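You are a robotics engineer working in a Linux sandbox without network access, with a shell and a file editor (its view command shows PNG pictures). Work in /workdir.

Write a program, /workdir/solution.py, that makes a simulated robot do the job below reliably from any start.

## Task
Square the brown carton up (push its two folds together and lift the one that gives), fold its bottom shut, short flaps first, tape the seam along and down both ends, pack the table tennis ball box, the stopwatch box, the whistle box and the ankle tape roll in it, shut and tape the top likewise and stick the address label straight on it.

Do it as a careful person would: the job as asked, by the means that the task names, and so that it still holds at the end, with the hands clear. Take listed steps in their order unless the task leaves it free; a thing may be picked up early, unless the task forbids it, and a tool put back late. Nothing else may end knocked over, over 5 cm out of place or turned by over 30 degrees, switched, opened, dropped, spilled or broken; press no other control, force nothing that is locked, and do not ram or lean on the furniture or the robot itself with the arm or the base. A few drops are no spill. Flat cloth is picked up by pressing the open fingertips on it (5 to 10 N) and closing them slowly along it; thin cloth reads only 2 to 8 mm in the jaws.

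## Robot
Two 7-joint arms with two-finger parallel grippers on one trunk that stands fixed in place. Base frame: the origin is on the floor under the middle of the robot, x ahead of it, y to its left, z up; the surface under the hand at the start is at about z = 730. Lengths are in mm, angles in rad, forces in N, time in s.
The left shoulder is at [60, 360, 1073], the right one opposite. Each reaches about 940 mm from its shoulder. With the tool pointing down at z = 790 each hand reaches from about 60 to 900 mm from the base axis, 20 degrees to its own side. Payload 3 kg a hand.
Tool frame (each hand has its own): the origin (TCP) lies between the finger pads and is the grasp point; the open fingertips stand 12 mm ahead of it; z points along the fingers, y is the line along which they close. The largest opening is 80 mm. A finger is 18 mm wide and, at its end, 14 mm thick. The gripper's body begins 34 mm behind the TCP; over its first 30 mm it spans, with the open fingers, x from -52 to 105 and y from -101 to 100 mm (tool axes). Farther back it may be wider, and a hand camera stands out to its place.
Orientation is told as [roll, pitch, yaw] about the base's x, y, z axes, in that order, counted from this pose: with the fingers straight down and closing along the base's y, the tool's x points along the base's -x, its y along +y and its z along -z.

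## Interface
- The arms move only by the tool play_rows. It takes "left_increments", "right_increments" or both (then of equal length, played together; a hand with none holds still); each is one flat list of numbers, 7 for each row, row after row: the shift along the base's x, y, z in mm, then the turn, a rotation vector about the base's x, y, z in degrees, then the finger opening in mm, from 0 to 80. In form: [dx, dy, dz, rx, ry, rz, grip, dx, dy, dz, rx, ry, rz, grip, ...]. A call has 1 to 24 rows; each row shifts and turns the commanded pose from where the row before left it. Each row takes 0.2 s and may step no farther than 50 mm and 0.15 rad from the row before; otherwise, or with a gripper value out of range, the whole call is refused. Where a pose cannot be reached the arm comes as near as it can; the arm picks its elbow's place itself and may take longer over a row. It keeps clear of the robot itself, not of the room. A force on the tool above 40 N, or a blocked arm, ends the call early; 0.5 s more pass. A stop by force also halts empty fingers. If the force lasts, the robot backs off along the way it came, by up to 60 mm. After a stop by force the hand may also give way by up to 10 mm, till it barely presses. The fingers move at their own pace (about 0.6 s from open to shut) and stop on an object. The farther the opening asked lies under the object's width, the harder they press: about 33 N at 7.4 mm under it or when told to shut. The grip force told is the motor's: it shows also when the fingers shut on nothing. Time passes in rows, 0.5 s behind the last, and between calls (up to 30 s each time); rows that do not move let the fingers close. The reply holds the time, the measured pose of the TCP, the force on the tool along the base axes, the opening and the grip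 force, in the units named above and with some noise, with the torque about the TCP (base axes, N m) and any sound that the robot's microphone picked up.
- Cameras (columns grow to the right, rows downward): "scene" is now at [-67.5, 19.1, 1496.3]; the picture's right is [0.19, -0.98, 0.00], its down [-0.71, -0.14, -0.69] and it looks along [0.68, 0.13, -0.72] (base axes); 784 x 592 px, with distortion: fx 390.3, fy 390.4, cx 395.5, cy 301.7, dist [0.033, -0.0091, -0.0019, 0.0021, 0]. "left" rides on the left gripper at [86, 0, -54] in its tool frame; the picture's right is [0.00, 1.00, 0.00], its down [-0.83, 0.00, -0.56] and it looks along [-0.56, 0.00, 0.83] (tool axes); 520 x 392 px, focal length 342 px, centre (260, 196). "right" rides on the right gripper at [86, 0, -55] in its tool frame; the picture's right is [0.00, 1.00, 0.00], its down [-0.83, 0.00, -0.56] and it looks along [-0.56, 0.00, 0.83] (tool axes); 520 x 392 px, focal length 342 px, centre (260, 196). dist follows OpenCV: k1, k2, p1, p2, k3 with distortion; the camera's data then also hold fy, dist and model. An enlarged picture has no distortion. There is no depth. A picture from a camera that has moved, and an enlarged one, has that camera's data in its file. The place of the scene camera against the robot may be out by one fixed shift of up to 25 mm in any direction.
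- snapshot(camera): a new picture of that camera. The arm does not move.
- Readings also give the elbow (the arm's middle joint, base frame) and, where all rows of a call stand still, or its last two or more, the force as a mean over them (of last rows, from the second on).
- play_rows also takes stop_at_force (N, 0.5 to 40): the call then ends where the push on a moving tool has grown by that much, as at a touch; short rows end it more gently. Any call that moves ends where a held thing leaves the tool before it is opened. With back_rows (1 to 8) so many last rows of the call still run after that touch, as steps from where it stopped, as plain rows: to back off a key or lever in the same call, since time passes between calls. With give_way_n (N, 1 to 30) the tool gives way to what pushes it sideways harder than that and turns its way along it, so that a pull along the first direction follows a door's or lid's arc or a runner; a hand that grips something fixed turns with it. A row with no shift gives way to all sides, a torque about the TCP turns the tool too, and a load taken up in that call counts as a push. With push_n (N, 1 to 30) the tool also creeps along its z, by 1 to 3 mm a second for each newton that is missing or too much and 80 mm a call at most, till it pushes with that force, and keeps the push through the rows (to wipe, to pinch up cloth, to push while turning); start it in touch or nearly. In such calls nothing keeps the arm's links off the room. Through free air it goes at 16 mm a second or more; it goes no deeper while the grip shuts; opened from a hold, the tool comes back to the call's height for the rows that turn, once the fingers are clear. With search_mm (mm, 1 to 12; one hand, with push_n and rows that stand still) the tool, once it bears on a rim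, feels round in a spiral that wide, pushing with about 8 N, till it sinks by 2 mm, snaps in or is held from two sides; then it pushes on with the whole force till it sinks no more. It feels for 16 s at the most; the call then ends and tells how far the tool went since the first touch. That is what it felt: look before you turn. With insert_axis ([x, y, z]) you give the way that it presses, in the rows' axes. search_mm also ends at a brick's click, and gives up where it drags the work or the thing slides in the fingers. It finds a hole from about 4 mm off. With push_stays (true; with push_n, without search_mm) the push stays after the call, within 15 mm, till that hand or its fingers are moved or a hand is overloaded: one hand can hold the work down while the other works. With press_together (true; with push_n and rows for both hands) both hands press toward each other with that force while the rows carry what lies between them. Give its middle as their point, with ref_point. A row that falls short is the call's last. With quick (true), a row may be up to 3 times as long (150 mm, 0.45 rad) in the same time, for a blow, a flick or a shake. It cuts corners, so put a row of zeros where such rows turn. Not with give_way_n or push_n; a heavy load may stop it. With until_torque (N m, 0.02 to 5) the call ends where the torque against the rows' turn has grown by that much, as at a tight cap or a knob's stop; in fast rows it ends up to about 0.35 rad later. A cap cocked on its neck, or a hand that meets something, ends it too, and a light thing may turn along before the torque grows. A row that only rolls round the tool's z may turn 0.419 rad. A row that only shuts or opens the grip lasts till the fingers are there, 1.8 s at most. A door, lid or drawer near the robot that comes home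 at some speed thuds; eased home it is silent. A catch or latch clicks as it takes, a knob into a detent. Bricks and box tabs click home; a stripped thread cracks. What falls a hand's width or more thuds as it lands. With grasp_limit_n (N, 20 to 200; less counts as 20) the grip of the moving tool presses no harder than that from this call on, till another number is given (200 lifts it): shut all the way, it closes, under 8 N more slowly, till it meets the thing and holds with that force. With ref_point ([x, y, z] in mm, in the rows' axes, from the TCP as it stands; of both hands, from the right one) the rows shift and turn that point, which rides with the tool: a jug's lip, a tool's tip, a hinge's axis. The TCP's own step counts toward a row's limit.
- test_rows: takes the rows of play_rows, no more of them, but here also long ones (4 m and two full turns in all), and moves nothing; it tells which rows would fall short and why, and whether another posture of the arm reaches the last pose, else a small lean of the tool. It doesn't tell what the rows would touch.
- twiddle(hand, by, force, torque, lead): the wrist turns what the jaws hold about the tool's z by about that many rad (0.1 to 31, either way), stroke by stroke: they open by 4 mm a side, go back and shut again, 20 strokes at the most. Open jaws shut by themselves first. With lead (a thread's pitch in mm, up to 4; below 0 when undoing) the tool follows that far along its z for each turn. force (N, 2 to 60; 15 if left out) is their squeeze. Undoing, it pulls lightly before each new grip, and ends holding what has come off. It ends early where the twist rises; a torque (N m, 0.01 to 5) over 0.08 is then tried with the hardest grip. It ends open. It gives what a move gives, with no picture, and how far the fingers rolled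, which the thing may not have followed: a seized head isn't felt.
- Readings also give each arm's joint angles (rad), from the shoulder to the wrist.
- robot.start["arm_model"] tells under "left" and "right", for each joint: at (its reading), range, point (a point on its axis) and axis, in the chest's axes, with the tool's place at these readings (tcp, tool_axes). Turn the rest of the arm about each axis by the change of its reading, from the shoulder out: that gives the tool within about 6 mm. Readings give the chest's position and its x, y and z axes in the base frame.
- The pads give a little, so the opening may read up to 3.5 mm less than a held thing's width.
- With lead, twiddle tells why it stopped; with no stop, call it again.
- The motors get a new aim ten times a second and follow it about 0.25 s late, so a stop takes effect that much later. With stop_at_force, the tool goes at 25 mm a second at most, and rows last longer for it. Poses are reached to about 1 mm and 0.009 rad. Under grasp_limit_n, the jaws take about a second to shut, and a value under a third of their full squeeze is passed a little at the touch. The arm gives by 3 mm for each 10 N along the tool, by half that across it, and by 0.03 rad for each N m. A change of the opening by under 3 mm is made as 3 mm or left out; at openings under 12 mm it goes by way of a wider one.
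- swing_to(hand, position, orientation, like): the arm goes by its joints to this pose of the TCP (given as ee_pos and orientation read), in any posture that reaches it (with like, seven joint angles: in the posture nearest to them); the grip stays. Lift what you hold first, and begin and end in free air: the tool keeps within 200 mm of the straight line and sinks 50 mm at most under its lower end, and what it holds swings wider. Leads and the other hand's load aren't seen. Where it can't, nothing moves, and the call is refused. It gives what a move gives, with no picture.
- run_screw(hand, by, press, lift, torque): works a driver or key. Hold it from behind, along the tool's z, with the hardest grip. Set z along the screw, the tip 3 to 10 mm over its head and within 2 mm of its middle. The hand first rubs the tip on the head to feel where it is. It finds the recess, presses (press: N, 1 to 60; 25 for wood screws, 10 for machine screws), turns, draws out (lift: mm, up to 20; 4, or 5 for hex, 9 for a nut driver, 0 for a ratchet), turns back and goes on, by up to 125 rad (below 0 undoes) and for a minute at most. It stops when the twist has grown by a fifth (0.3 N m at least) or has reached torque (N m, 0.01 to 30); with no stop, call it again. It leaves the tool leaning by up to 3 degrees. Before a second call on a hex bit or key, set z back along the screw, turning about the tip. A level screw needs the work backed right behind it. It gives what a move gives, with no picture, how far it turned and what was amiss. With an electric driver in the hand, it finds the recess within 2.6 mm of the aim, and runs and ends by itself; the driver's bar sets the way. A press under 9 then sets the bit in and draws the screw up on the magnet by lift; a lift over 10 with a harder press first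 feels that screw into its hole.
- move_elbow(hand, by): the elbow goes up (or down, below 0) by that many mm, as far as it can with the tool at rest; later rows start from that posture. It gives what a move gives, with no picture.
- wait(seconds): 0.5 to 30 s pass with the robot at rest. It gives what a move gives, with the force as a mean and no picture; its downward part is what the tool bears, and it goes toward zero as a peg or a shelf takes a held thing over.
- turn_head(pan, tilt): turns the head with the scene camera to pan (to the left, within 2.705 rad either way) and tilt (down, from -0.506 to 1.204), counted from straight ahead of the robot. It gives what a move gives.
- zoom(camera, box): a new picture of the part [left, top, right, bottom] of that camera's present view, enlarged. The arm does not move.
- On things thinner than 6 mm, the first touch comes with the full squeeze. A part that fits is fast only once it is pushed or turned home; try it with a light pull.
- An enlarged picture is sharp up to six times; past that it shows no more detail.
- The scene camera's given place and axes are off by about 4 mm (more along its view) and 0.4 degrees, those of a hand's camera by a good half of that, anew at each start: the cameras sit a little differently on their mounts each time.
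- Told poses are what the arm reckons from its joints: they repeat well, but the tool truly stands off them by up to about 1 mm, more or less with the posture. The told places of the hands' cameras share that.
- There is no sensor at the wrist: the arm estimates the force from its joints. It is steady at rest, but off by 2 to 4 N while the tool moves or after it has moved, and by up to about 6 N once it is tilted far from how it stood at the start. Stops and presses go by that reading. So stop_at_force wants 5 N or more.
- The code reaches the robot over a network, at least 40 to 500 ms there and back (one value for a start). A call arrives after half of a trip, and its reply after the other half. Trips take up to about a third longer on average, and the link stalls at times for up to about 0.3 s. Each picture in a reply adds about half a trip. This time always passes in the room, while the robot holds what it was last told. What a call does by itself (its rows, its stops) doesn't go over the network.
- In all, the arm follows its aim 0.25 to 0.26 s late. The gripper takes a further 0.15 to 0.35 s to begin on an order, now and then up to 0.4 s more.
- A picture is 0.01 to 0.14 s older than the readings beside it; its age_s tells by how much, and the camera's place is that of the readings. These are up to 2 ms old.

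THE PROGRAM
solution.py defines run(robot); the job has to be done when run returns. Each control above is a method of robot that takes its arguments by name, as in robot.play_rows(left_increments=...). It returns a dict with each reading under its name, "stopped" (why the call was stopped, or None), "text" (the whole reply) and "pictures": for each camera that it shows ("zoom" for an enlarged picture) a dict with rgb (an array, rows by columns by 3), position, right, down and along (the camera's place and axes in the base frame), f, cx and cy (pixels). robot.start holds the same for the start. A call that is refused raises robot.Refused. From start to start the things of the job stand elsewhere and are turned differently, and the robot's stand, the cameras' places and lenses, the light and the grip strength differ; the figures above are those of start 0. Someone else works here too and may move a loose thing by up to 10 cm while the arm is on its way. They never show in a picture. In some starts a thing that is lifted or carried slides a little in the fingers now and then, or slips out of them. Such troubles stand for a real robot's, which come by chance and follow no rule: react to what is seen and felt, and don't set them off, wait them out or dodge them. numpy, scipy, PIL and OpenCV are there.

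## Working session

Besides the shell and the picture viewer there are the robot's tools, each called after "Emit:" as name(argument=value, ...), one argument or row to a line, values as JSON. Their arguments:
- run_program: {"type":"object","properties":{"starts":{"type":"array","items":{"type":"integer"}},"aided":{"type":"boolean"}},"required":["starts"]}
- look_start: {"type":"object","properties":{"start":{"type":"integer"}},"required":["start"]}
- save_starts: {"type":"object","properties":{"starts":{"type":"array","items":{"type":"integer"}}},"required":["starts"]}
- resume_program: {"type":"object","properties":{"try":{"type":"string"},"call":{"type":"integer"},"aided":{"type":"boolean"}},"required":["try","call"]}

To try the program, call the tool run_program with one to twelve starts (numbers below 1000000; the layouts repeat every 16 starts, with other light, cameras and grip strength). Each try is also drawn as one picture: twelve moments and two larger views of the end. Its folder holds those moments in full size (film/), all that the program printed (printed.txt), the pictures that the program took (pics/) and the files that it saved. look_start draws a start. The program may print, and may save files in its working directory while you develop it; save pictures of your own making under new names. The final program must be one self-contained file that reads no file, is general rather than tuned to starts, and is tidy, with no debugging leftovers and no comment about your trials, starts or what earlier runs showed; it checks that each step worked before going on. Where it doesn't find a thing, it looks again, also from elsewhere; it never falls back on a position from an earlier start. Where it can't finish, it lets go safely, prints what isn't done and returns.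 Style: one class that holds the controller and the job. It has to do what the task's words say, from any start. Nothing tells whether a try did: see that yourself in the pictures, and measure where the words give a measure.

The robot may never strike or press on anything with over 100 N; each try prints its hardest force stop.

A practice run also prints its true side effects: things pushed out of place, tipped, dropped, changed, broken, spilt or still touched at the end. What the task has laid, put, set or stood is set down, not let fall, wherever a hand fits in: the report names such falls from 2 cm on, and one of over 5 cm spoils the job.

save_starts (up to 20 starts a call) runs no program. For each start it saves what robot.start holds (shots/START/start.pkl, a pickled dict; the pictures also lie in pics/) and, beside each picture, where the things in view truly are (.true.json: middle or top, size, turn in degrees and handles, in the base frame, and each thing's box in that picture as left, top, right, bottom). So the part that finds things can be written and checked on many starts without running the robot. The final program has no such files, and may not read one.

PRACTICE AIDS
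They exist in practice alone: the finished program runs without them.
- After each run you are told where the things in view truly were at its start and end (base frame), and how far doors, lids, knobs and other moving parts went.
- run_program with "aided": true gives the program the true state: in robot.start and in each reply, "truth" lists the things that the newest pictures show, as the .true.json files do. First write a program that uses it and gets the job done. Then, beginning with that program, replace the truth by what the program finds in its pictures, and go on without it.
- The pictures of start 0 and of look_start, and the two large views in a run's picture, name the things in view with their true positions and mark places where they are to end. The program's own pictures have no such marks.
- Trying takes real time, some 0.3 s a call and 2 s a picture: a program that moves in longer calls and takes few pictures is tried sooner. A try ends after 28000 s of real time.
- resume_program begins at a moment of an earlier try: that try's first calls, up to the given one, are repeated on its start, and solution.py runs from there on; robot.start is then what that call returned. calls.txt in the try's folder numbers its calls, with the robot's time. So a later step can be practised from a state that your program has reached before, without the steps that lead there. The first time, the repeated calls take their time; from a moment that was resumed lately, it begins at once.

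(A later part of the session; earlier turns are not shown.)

View /workdir/runs/042_start0/film.png

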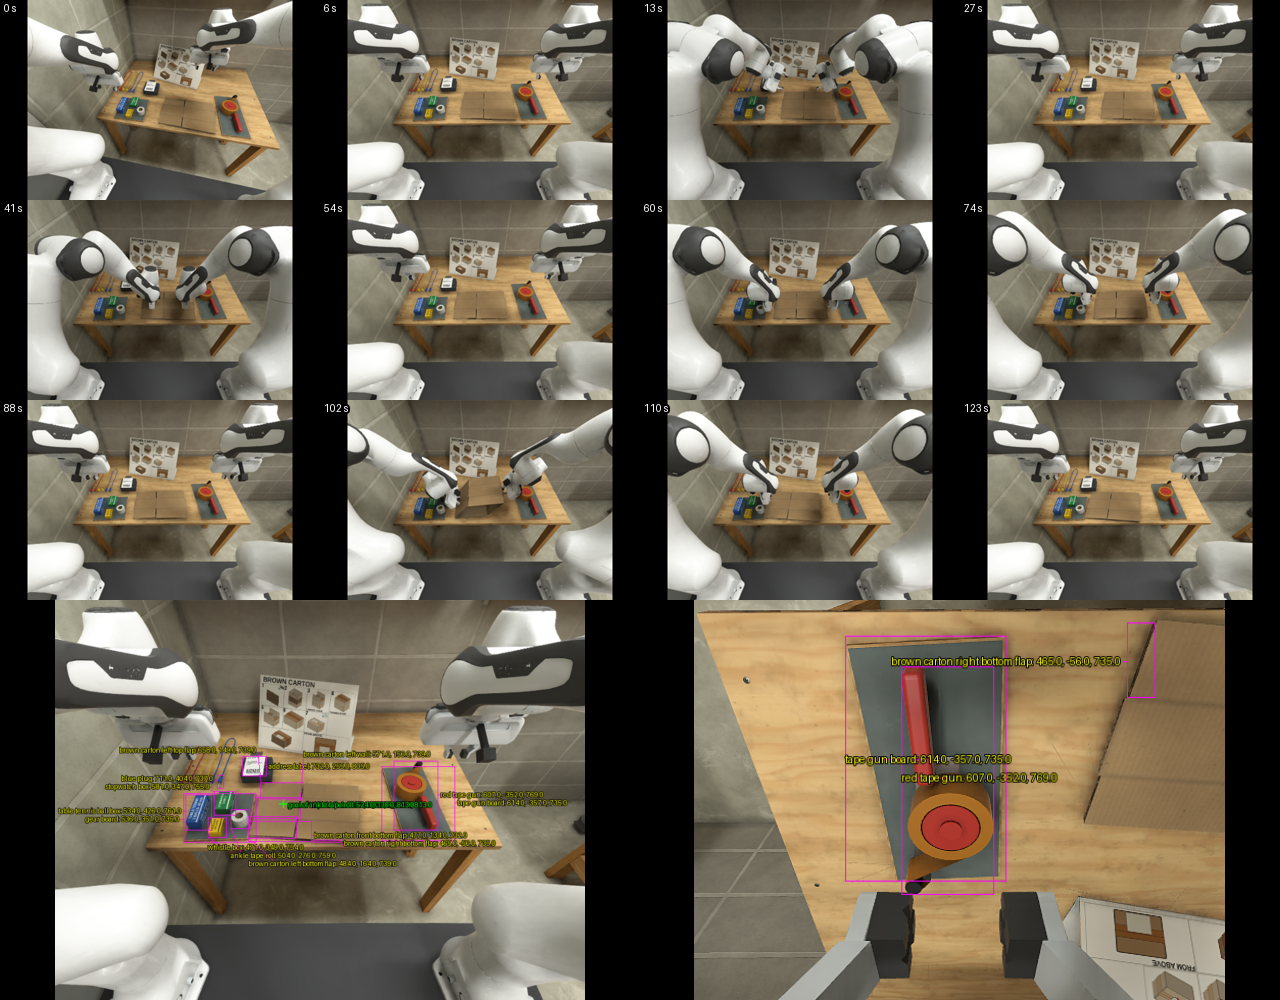

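```bash
cd /workdir && ls && cat mk.sh && cat dev.py && wc -l job.py && sed -n 1,420p job.py
```

```text
base.py
cal.py
cal2.py
cal3.py
calobs.pkl
cmds.pkl
data.py
dev.py
fix.pkl
fixtrue.pkl
geo.py
job.py
k2.py
kin.py
ktest.py
lay.py
mk.sh
mont.py
o.sh
pics
runs
see.py
see_old.py
shots
solution.py
start0
t1.py
t2.py
t3.py
t4.py
t5.py
t6.py
top.py
v
#!/bin/bash
# usage: mk.sh "python config lines"   (no args => clean build)
if [ $# -eq 0 ]; then cp job.py solution.py; else cat job.py dev.py > solution.py; echo "$1" >> solution.py; fi
python3 -c "import ast;ast.parse(open('solution.py').read())"


# ---------------- development only ----------------
import pickle, traceback, time, sys, os, glob
np.set_printoptions(suppress=True, linewidth=200)
def print(*a): open('out.txt','a').write(' '.join(map(str,a))+'\n')
_fit_pose=fit_pose;LAST={}
def fit_pose(*a,**k):
    LAST['prev']=LAST.get('fit');LAST['fit']=_fit_pose(*a,**k);return LAST['fit']
_taped=taped_part
def taped_part(*a):
    r=_taped(*a);print('  taped',round(r,2));return r
class Stop(Exception): pass
class Spy:
    def __init__(s,r):
        s.r=r;s.start=r.start;s.Refused=r.Refused;s.T={};s.now={};s.n=0;s.t=r.start.get('t');s.note(r.start)
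    def note(s,x):
        if x.get('truth'): s.now={t['name']:t for t in x['truth']};s.T.update(s.now)
        s.t=x.get('t',s.t)
    def __getattr__(s,name):
        def call(**k):
            s.n+=1;x=getattr(s.r,name)(**k);s.note(x)
            extra=[l for l in x['text'].split('\n') if not l.startswith(('t:','left_','right_','chest','head','left joints','right joints','truth','stops so far'))]
            if extra and name not in('zoom','snapshot'): print(f'  ! c{s.n}',' | '.join(extra).replace('the force on the tool ','').replace('the commanded pose','cp')[:170])
            return x
        return call
def f1(v): return '('+','.join(f'{x:.1f}' for x in v)+')'
def f0(v): return '('+','.join(f'{x:.0f}' for x in v)+')'
def err(P,T,sym=360):
    D=np.linalg.inv(T)@P;return f1([D[0,3],D[1,3],(yaw_of(D)+sym/2)%sym-sym/2])
def true_carton(T):
    t=T.get('brown carton')
    if not t: return None
    yaw=(t['yaw']+45)%180-45;P=placed(*t['centre'],yaw);o=T.get('brown carton back wall');sh=0
    if o:
        d=local(P,o['centre']);sh=np.degrees(np.arctan(d[0]/d[1]));return P@shift(d[0]/2,d[1]/2,47),sh
    return P@shift(0,-81.75,47),None
class Dev(Packer):
    def move(s,left=None,right=None,**k):
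        f=sys._getframe(1)
        while f.f_code.co_name in('move_both','roll','set_grip','carry'): f=f.f_back
        try: return Packer.move(s,left,right,**k)
        finally:
            for h,p in zip(HANDS,(left,right)):
                if p is None: continue
                T=s.tool(h);x=''
                if h=='right' and h in s.taken_from: x='Tq'+str(s.state['right_torque'])
                print(f'    {h[0].upper()} {f.f_code.co_name}:{f.f_lineno} c{s.robot.n}',f0(T[:3,3]),'e',f1((T-s.aim[h])[:3,3]),'F',f0(s.state[h+'_force']),'w',s.width(h),'ey',round(s.state[h+'_elbow'][1]),'q',f1(s.state[h+'_joint angles']),x)
            if f.f_code.co_name in WATCH: s.peek()
    def peek(s,half=300):
        if s.scene is None: return
        s.look(s.carton[:3,3] if s.carton is not None else (560,0,780),half);s.truth()
        g=s.robot.now.get('red tape gun')
        if g and 'right' in s.taken_from: print('    gun in hand',f0(local(s.tool('right'),g['handles'][0])-(50,0,0)),f0(local(s.tool('right'),g['centre'])-(-43,17,0)))
    def truth(s):
        T=s.robot.now;o=[];c=true_carton(T)
        for n,t in sorted(T.items()):
            if 'now' in t and ('flap' in n and 2.5<abs(t['now']) and abs(t['now']-90)>.9 or 'left wall' in n and abs(t['now']-90)>1.5): o.append(''.join(w[0] for w in n.split()[2:])+f"={t['now']:.0f}")
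            elif c and n in [g.name for g in GOODS]+['address label'] and np.abs(local(c[0],t['centre'])[:2]).max()<125: o.append(f"{n[:4]}{f0([*local(c[0],t['centre'])[:2],t['foot_top_z'][0]])}y{(t['yaw']-yaw_of(c[0]))%180-90:.0f}t{t['tilt']}")
        print('  T',c and f0([*c[0][:3,3],yaw_of(c[0])]),'t',T.get('brown carton',{}).get('tilt'),*o)
    def find(s,name,*a,**k):
        P=None
        try:
            P=Packer.find(s,name,*a,**k);return P
        finally:
            T=s.robot.T;e=''
            try:
                if name=='flat carton': e=err(P,placed(*T['brown carton left wall']['centre'][:2],730,T['brown carton inside']['yaw'])@shift(110))
                elif name=='tape gun': t=T['red tape gun'];e=err(P@shift(50),placed(*t['handles'][0],t['yaw'])@shift(50))
                else: t=T[name];e=err(P,placed(*t['centre'],t['yaw']+90*('label' in name)),180)+f" z{t['foot_top_z'][0]} t{t['tilt']}"
            except Exception: pass
            print('  P',name,None if P is None else f0([*P[:2,3],yaw_of(P)]),f"s{LAST['fit'].score:.2f}",'err',e)
    def still_there(s,*a):
        r=Packer.still_there(s,*a);print('  P still',r,f"{LAST['prev'].score:.2f} {LAST['fit'].score:.2f}");return r
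    def find_carton(s,*a,**k):
        g=(s.carton,list(s.flaps));s.keep=[]
        try: return Packer.find_carton(s,*a,**k)
        finally:
            c=true_carton(s.robot.now);f=LAST['fit']
            print(f'  P carton c{s.robot.n} s{f.score:.2f}',f0([*f.pose[:2,3],yaw_of(f.pose)]),'err',c and err(f.pose,c[0],180),f'shear {f.shear:.1f}/{c and c[1] and round(c[1],1)}',s.flaps,'WIDE'*(len(s.keep)>1));s.truth()
            pickle.dump(dict(guess=g,args=(a,k),views=[tuple(v._replace(rgb=cv2.imencode('.png',v.rgb)[1])) for v in s.keep],truth=s.robot.now,n=s.robot.n),open('carton.pkl','ab'));s.keep=[]
    def look(s,*a,**k):
        v=Packer.look(s,*a,**k);s.keep=getattr(s,'keep',[])[-3:]+[v];return v
    def roomiest(s,places,pairs_at,*a):
        P=Packer.roomiest(s,places,pairs_at,*a);pts=s.obstacle_points()
        print('  PLAN',f0([*P[:2,3],yaw_of(P)]),'front',s.front,'room',[f0([hand_clearance(pts,*w) for w in pair]) for pair in pairs_at(P)]);return P
    def key(s): return np.r_[s.state['left_ee_pos'],s.state['right_ee_pos'],s.state['t']]
    def attempt(s,name,step):
        if s.skip and name!=s.skip or ONLY and not any(k in name for k in ONLY): return True
        s.skip=None
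        if UNTIL and UNTIL in name: raise Stop
        if s.robot.n and s.cur!=name:
            s.state=s.robot.wait(seconds=.5)
            pickle.dump((s.key(),name,s.robot.n,{k:({getattr(a,'name',a):b for a,b in v.items()} if k=='obstacles' else v) for k,v in vars(s).items() if k not in('robot','state','keep','skip','cur')}),open('stage.pkl','ab'))
        s.cur=name
        print(f'== {name} c{s.robot.n} t{s.robot.t} real{time.time()-T0:.0f}')
        def wrapped():
            try: step()
            except Exception:
                print('  X',' < '.join(f'{f.name}:{f.lineno}' for f in traceback.extract_tb(sys.exc_info()[2])[1:-2][::-1]));s.peek(420);raise
        ok=Packer.attempt(s,name,wrapped)
        s.fails+=not ok
        if s.fails>FAILS: raise Stop
        return ok
def run(robot):
    global T0;T0=time.time()
    d=Dev(Spy(robot));d.skip=d.cur=None;d.fails=0
    if robot.start['t']>1:
        best=(3,)
        for fn in sorted(glob.glob('/workdir/runs/*/stage.pkl')):
            f=open(fn,'rb')
            try:
                while 1:
                    x=pickle.load(f);e=np.abs(x[0]-d.key()).max()
                    if e<best[0]: best=(e,x)
            except Exception: pass
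        _,d.skip,d.robot.n,st=best[1];vars(d).update(st);d.cur=d.skip;d.fails=0
        d.obstacles={{g.name:g for g in GOODS}.get(a,a):b for a,b in d.obstacles.items()}
    try: main(d)
    except Stop: print('STOP')
    except Exception: print(traceback.format_exc()[-700:])
    print(f'END t{d.robot.t} real{time.time()-T0:.0f}')
def main(d): d.work()
WATCH=();ONLY=();UNTIL=None;FAILS=9
1083 job.py
"""Set up a flat carton, tape its bottom, pack it, tape its top and label it.

Poses are 4 x 4 matrices in the base frame; lengths are in mm and angles in degrees. The frame of the
standing carton lies midway between the creases of its upper short flaps, with x along the seam, away
from the robot. All things are found in the scene camera's pictures by fitting their edges.
"""
import itertools
from collections import namedtuple
from functools import partial

import cv2
import numpy as np
from scipy.ndimage import map_coordinates
from scipy.optimize import least_squares
from scipy.spatial.transform import Rotation

View = namedtuple("View", "rgb origin axes focal centre")
Fit = namedtuple("Fit", "score pose shear")
Good = namedtuple("Good", "name colour size lean height shove")

TABLE = 730.0
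BOARD = 740.0
GUN_HEIGHT = 769.0
LABEL_HEIGHT = 805.0
LABEL_SIZE = (114, 76, 0.3)
FLAT_SIZE = (384, 264, 40)
CREASE_UPTURNED = 908.0
CREASE_UPRIGHT = 829.0
SEAM_YAW = 15.0
SAFE_HEIGHT = 1050.0

# The hand only fits into the middle of the carton, so it leans to set a good down off the middle, with
# the TCP at the given height, and shoves it on with the back of a finger (first lean, last lean, height).
GOODS = (Good("table tennis ball box", "blue", (125, 42, 42), 20, 779, (0, 0, 778)),
         Good("stopwatch box", "green", (85, 52, 30), -9, 778, (24, 6, 772)),
         Good("whistle box", "yellow", (60, 40, 28), 4, 773, None),
         Good("ankle tape roll", "white", (54, 54, 38), 0, 798, None))

HANDS = ("left", "right")
SIDES = (1, -1)
DOWN = np.diag([-1.0, 1.0, -1.0, 1.0])
HOME_JOINTS = [-0.1, -0.45, 0.15, 2.5, 0.05, 1.1, 0.0]
BLACK_BOX = ((-41, 0, -64), (22, 32, 36))
HAND_PARTS = (BLACK_BOX, ((0, 0, -72), (44, 204, 76)), ((65, 0, -69), (92, 32, 32)), ((0, 0, -190), (90, 90, 160)))
CORNERS = np.array(list(itertools.product((-0.5, 0.5), repeat=3)))


class Trouble(Exception):
    """A step did not go as it should."""


# Geometry

def sin(degrees):
    return np.sin(np.radians(degrees))


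def cos(degrees):
    return np.cos(np.radians(degrees))


def shift(x=0.0, y=0.0, z=0.0):
    pose = np.eye(4)
    pose[:3, 3] = x, y, z
    return pose


def turn(axis, degrees):
    pose = np.eye(4)
    i, j = {"x": (1, 2), "y": (2, 0), "z": (0, 1)}[axis]
    pose[i, i] = pose[j, j] = cos(degrees)
    pose[j, i], pose[i, j] = sin(degrees), -sin(degrees)
    return pose


def placed(x, y, z, yaw):
    return shift(x, y, z) @ turn("z", yaw)


def upright(azimuth):
    """Tool orientation with the fingers down and the camera toward the azimuth."""
    return turn("z", azimuth - 180) @ DOWN


def yaw_of(pose):
    return np.degrees(np.arctan2(pose[1, 0], pose[0, 0]))


def between(first, last, part):
    """The level pose that lies this part of the way from first to last."""
    swing = yaw_of(np.linalg.inv(first) @ last)
    return placed(*(first + (last - first) * part)[:3, 3], yaw_of(first) + swing * part)


def apart(first, second):
    return np.linalg.norm((first - second)[:3, 3])


def apply(pose, points):
    return np.asarray(points, float) @ pose[:3, :3].T + pose[:3, 3]


def local(pose, points):
    return (np.asarray(points, float) - pose[:3, 3]) @ pose[:3, :3]


def grid(*axes):
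    return np.stack(np.meshgrid(*axes, indexing="ij"), -1).reshape(-1, len(axes))


def block_points(pose, size):
    return apply(pose, grid(*[np.linspace(-side / 2, side / 2, int(side / 14) + 2) for side in size]))


def block_clearance(points, pose, size):
    """Distance from a block to the nearest of the points; below 0 if one lies inside."""
    beyond = np.abs(local(pose, points)) - np.divide(size, 2)
    return (np.linalg.norm(np.maximum(beyond, 0), axis=1) + np.minimum(beyond.max(1), 0)).min(initial=100)


def hand_clearance(points, pose, grip):
    points = points[np.linalg.norm(points - apply(pose, (0, 0, -100)), axis=1) < 200]
    fingers = [((0, side * (grip + thick) / 2, z), (19, thick, long))
               for side in SIDES for thick, z, long in ((14, 2, 20), (26, -21, 26))]
    return min(block_clearance(points, pose @ shift(*middle), size) for middle, size in (*HAND_PARTS, *fingers))


# Shapes of the things, as blocks (pose, size) and as short lines along their edges

def side_blocks(pose, long, upper=0, lower=0):
    """One wall with its lower and upper flap; x runs along the wall, y into the carton and z up."""
    length, half = (220, 51) if long else (160, 47)
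    return [(pose, (length, 3.5, 2 * half))] + [
        (pose @ shift(z=end * half) @ turn("x", -end * angle) @ shift(z=end * 40.75), (length - 5, 3.5, 81.5))
        for end, angle in ((-1, lower), (1, upper))]


def flat_blocks():
    """The flat carton on the table, with x from the fold of the upper short wall to the other fold."""
    layer = (side_blocks(shift(-190, 0, -1) @ turn("y", -2) @ shift(80) @ turn("x", 90), False)
             + side_blocks(shift(80, 0, 4.5) @ turn("x", 90), True))
    return [(shift(z=6.3) @ turn("y", half) @ pose, size) for half in (0, 180) for pose, size in layer]


def carton_blocks(flaps, lower):
    """The standing carton, with its near, far, left and right upper flaps folded in by these angles."""
    blocks = []
    for yaw, long, angle in zip((-90, 90, 180, 0), (False, False, True, True), flaps):
        blocks += side_blocks(turn("z", yaw) @ shift(0, -81.75 if long else -111.75, -47), long, angle, lower)
    return blocks


def gun_blocks(pose):
    """Handle, roll and roller of the tape gun; x runs from the middle of the handle toward the roller."""
    return [(pose @ shift(5), (128, 22, 28)), (pose @ shift(215, -25, 0), (70, 50, 56))] + [
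        (pose @ shift(131, 25) @ turn("z", yaw), (106, 44, 54)) for yaw in (0, 45, 90, 135)]


def hidden(points, blocks, eye):
    result = np.zeros(len(points), bool)
    for pose, size in blocks:
        start = local(pose, points)
        way = local(pose, eye) - start + 1e-9
        half = np.divide(size, 2) - 0.1
        limits = np.array([(-half - start) / way, (half - start) / way])
        result |= np.maximum(limits.min(0).max(1), 0) < limits.max(0).min(1)
    return result


def block_lines(blocks, eye, spacing=6.0, others=()):
    """Short pieces of those edges of the blocks that neither they nor the others hide from the eye."""
    lines = []
    for pose, size in blocks:
        for first, last in itertools.combinations(CORNERS * size, 2):
            length = np.linalg.norm(last - first)
            if np.count_nonzero(last - first) == 1 and length > spacing:
                along = (last - first) / length
                points = first + np.outer(np.arange(spacing / 2, length, spacing), along)
                lines.append(apply(pose, np.stack([points, points + along], 1)))
    lines = np.concatenate(lines)
    return lines[~hidden(lines[:, 0], [*blocks, *others], eye)]


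def circle_lines(x, y, z, radius):
    angles = np.arange(0, 360, 240 / radius)[:, None] + (0, 1)
    return np.stack([x + radius * cos(angles), y + radius * sin(angles), np.full_like(angles, z)], -1)


def gun_lines(eye):
    return np.concatenate([circle_lines(131, 25.3, 25.7, 54), circle_lines(131, 25.3, 25.7, 36.6),
                           circle_lines(237, -36, 27, 12), block_lines([(shift(5), (126, 19, 27))], eye)])


def box_lines(size, eye):
    return block_lines([(np.eye(4), size)], eye, 4)


def roll_lines(eye):
    foot = circle_lines(0, 0, -19, 27)
    return np.concatenate([circle_lines(0, 0, 19, 27), circle_lines(0, 0, 19, 14.5),
                           foot[foot[:, 0, :2] @ eye[:2] > 27 ** 2]])


# Pictures

def make_view(picture, fix=(0, 0, 0, 0, 0, 0)):
    """A picture with its camera, moved by the shift and the rotation vector in fix."""
    axes = Rotation.from_rotvec(fix[3:], degrees=True).apply([picture[key] for key in ("right", "down", "along")])
    return View(np.ascontiguousarray(picture["rgb"]), np.add(picture["position"], fix[:3]), axes, picture["f"],
                np.array([picture["cx"], picture["cy"]]) - 0.5)


def project(view, points):
    seen = (points - view.origin) @ view.axes.T
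    return seen[..., :2] / np.maximum(seen[..., 2:], 5) * view.focal + view.centre


def unproject(view, pixels, height):
    rays = (pixels - view.centre) / view.focal @ view.axes[:2] + view.axes[2]
    return view.origin + rays * (height - view.origin[2]) / rays[..., 2:]


def top_view(view, image, pose, xs, ys):
    """The image resampled on the xy plane of the pose, with rows along xs and columns along ys."""
    pixels = project(view, apply(pose, grid(xs, ys, [0]))).reshape(len(xs), len(ys), 2)
    return cv2.remap(image, pixels.astype(np.float32), None, cv2.INTER_LINEAR)


def colour_mask(view, colour):
    red, green, blue = np.moveaxis(cv2.GaussianBlur(view.rgb.astype(np.float32), (0, 0), 1.0), 2, 0) + 6
    return {"blue": (red < 0.6 * blue) & (green < 0.8 * blue),
            "green": (red < 0.68 * green) & (blue < 0.82 * green),
            "yellow": (green - blue > 0.47 * red) & (green < 1.05 * red) & (green > 0.68 * red),
            "red": (green < 0.45 * red) & (green - blue < 0.14 * red),
            "brown": (blue < 0.72 * red) & (green > 0.55 * red) & (green < 0.95 * red)}[colour].astype(np.uint8)


def blobs(mask, smallest):
    """Outlines of the patches that are at least so many pixels wide, largest first."""
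    outlines = cv2.findContours(mask, cv2.RETR_EXTERNAL, cv2.CHAIN_APPROX_NONE)[0]
    disc = cv2.getStructuringElement(cv2.MORPH_ELLIPSE, (int(smallest) | 1,) * 2)
    solid = cv2.morphologyEx(cv2.drawContours(mask.copy(), outlines, -1, 1, -1), cv2.MORPH_OPEN, disc)
    outlines = cv2.findContours(solid, cv2.RETR_EXTERNAL, cv2.CHAIN_APPROX_NONE)[0]
    return [outline[:, 0] for outline in sorted(outlines, key=cv2.contourArea, reverse=True)]


def edge_maps(view):
    """For each of three blurs, the strength (0 to 1) of the picture's edges in eight directions."""
    image = cv2.GaussianBlur(view.rgb.astype(np.float32), (0, 0), 0.9)
    across, down = cv2.Sobel(image, -1, 1, 0) / 8, cv2.Sobel(image, -1, 0, 1) / 8
    slopes = np.array([np.linalg.norm(across * float(sin(angle)) - down * float(cos(angle)), axis=2)
                       for angle in np.arange(0, 180, 22.5)]) / (cv2.blur(image.mean(2), (41, 41)) + 25)
    slopes = np.maximum(slopes - np.roll(slopes, 4, 0), 0)
    slopes /= slopes + 0.04
    return {blur: np.array([cv2.GaussianBlur(layer, (0, 0), blur) for layer in slopes]) for blur in (4, 2, 0.7)}


def support(view, layers, lines, points):
    """Mean strength, at the points, of edges that run like the lines."""
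    along = project(view, lines[:, 1]) - project(view, lines[:, 0])
    layer = np.round(np.arctan2(along[:, 1], along[:, 0]) * 8 / np.pi) % 8
    columns, rows = np.moveaxis(project(view, points), -1, 0)
    return map_coordinates(layers, np.broadcast_arrays(layer, rows, columns), order=1).mean(-1)


def fit_lines(view, maps, lines, place, guess, steps, reach):
    """Score and parameters, within reach of the guess, at which place(parameters, points) puts the lines on edges."""
    best = np.array(guess, float)
    counts = np.ceil(np.divide(reach, steps))
    for blur, scale in ((4, 1), (2, 0.5), (0.7, 0.25), (0.7, 0.1), (0.7, 0.04)):
        now = np.stack([place(best[None], lines[:, end])[0] for end in (0, 1)], 1)
        trials = best + grid(*[np.arange(-count, count + 1) for count in counts]) * steps * scale
        scores = np.concatenate([support(view, maps[blur], now, place(part, lines[:, 0]))
                                 for part in np.array_split(trials, len(trials) // 300 + 1)])
        best, counts = trials[scores.argmax()], 2 * (counts > 0)
    return scores.max(), best


def fit_pose(view, maps, shape, pose, reach, swing, shear=0):
    """Slide, turn and shear a thing on its level, from the pose on; shape(eye) gives its lines."""
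    def place(trials, points):
        dx, dy, yaw, skew = trials.T[..., None]
        x, y = points[:, 0] + points[:, 1] * sin(skew), points[:, 1] * cos(skew)
        return np.stack(np.broadcast_arrays(dx + x * cos(yaw) - y * sin(yaw), dy + x * sin(yaw) + y * cos(yaw),
                                            points[:, 2] + pose[2, 3]), -1)

    lines = shape(local(pose, view.origin))
    step = 7 * np.linalg.norm(pose[:3, 3] - view.origin) / view.focal
    angle = np.degrees(step / np.linalg.norm(lines[:, 0, :2], axis=1).mean())
    score, (x, y, yaw, skew) = fit_lines(view, maps, lines, place, (*pose[:2, 3], yaw_of(pose), 0),
                                         (step, step, angle, 2 * angle), (reach, reach, swing, shear))
    return Fit(score, placed(x, y, pose[2, 3], yaw), skew)


def best_fit(fits):
    return max(fits, key=lambda fit: fit.score, default=Fit(0, None, 0))


def fit_black_box(view, tool):
    """Score, true place and pixel of the black box on a hand."""
    pose = tool @ shift(*BLACK_BOX[0])
    lines = block_lines([(pose, BLACK_BOX[1])], view.origin, 2)
    score, offset = fit_lines(view, edge_maps(view), lines,
                              lambda trials, points: points + (trials @ view.axes[:2])[:, None],
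                              (0, 0), (1.5, 1.5), (48, 48))
    return score, pose[:3, 3], project(view, pose[:3, 3] + offset @ view.axes[:2])


def flap_angle(view, maps, carton, flaps, lower, index):
    """The angle by which one upper flap is seen to be folded in."""
    def score(angle):
        blocks = [(carton @ pose, size)
                  for pose, size in carton_blocks([*flaps[:index], angle, *flaps[index + 1:]], lower)]
        lines = block_lines([blocks[3 * index + 2]], view.origin, others=blocks)
        return (support(view, maps[2], lines, lines[:, 0]) - 0.12) * np.sqrt(len(lines)) if len(lines) else 0

    return max(range(-8, 92, 2), key=score)


def guess_flat(view):
    """Poses at which the flat carton may lie, told by the two dark slots between its flaps."""
    grey = view.rgb.mean(2).astype(np.float32)
    dark = np.minimum(1 - grey / (cv2.morphologyEx(grey, cv2.MORPH_CLOSE, np.ones((9, 9))) + 1), 0.4)
    layers = np.dstack([dark, colour_mask(view, "brown")])
    span = np.arange(-440, 441, 2.5)
    guesses = []
    for yaw in np.arange(-135, 45, 1.5):
        pose = placed(570, -20, TABLE + 10, yaw)
        dark, brown = cv2.split(top_view(view, layers, pose, span, span))
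        line = cv2.blur(dark, (13, 2))
        slots = np.min([np.roll(line, offset, 1) for offset in (-43, -29, 29, 43)], 0)
        score = (slots - cv2.blur(dark, (33, 3))) * (cv2.blur(brown, (95, 120)) > 0.85)
        row, column = np.unravel_index(score.argmax(), score.shape)
        guesses.append((score[row, column], pose @ shift(span[row] - 1, span[column], -10)))
    guesses.sort(key=lambda guess: -guess[0])
    return [slot @ turn("z", way) @ shift(30) for _, slot in guesses[:10] for way in (0, 180)]


def guess_gun(view):
    """Poses at which the tape gun may lie, told by its red hub and its red handle."""
    outlines = [unproject(view, outline, GUN_HEIGHT + 20)[:, :2].astype(np.float32)
                for outline in blobs(colour_mask(view, "red"), view.focal / 90)[:5]]
    parts = [(np.array(middle), max(size)) for middle, size, _ in map(cv2.minAreaRect, outlines)]
    return [placed(*hub, GUN_HEIGHT, np.degrees(np.arctan2(*(hub - handle)[::-1])) - 6.5) @ shift(-135, -23)
            for (hub, width), (handle, length) in itertools.permutations(parts, 2)
            if 55 < width < 100 < length < 200 and 100 < np.linalg.norm(hub - handle) < 170]


def guess_label(view):
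    """Pose at which the label may lie: a white patch with the dark feeder showing below it."""
    xs, ys = np.arange(380, 1000, 4.0), np.arange(-460, 461, 4.0)
    picture = top_view(view, view.rgb, shift(z=LABEL_HEIGHT), xs, ys).astype(np.float32)
    contrast = cv2.blur(picture[..., 2], (17, 27))[20:] - 1.5 * cv2.blur(picture[..., 0], (15, 7))[:-20]
    row, column = np.unravel_index(contrast.argmax(), contrast.shape)
    return [placed(xs[row + 20], ys[column], LABEL_HEIGHT, yaw) for yaw in (-30, 0, 30)]


def guess_box(view, colour, height):
    """Poses at which a box of this colour may stand, with its middle at the height."""
    mask = cv2.morphologyEx(colour_mask(view, colour), cv2.MORPH_CLOSE, np.ones((5, 5)))
    return [placed(*unproject(view, outline.mean(0), height), yaw)
            for outline in blobs(mask, view.focal / 80)[:3] for yaw in range(0, 180, 30)]


def guess_roll(view, height, xs, ys):
    """Pose at which the roll may stand, with its middle at the height: a white ring round a dark core."""
    white = np.log(top_view(view, view.rgb.min(2), shift(z=height + 19), xs, ys) + np.float32(20))
    ring = np.min([np.roll(white, (round(10 * cos(angle)), round(10 * sin(angle))), (0, 1))
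                   for angle in range(0, 360, 30)], 0)
    contrast = 1.5 * ring - cv2.dilate(white, np.ones((7, 7)))
    row, column = np.unravel_index(contrast.argmax(), contrast.shape)
    return [shift(xs[row], ys[column], height)]


def table_front(view):
    """The x of the table's near edge, where the bright wood begins."""
    xs = np.arange(100, 700, 2.0)
    wood = top_view(view, view.rgb[..., 0] * colour_mask(view, "brown"), shift(z=TABLE), xs, np.arange(-450, 451, 4.0))
    light = np.percentile(wood, 80, axis=1)
    return xs[np.argmax(light > 0.77 * np.percentile(light, 92))]


def table_clutter(view, front):
    """Points on the outlines of all that lies on the table and is not brown."""
    xs, ys = np.arange(front + 10, 1100, 3.0), np.arange(-560, 600, 3.0)
    covered = top_view(view, 1 - colour_mask(view, "brown"), shift(z=BOARD), xs, ys)
    covered = cv2.dilate(cv2.morphologyEx(covered, cv2.MORPH_OPEN, np.ones((7, 5))), np.ones((2, 2)))
    rows, columns = np.nonzero(covered - cv2.erode(covered, np.ones((3, 3))))
    return np.column_stack([xs[rows], ys[columns], np.full(len(rows), BOARD)])[::2]


def taped_part(view, pose, xs):
    """How much of the x axis of the pose is covered by tape, which is more orange than the card beside it."""
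    picture = top_view(view, view.rgb, pose, xs, np.arange(-60, 61, 4.0)) + np.float32(5)
    orange = np.log(picture[..., 0] / picture[..., 2])
    card = np.minimum(np.median(orange[:, :6], 1), np.median(orange[:, -6:], 1))
    return np.mean(np.median(orange[:, 13:18], 1) > card + 0.17)


class Packer:
    """The controller of the two arms and the job that they do."""

    def __init__(self, robot):
        self.robot = robot
        self.state = robot.start
        self.aim = {hand: self.tool(hand) for hand in HANDS}
        self.grip = dict.fromkeys(HANDS, 80.0)
        self.taken_from = {}
        self.fix = np.zeros(6)
        self.scene = None
        self.front = None
        self.clutter = None
        self.obstacles = {}
        self.site = None
        self.carton = None
        self.shear = 0.0
        self.flaps = [0, 0, 0, 0]

    # Moving
```

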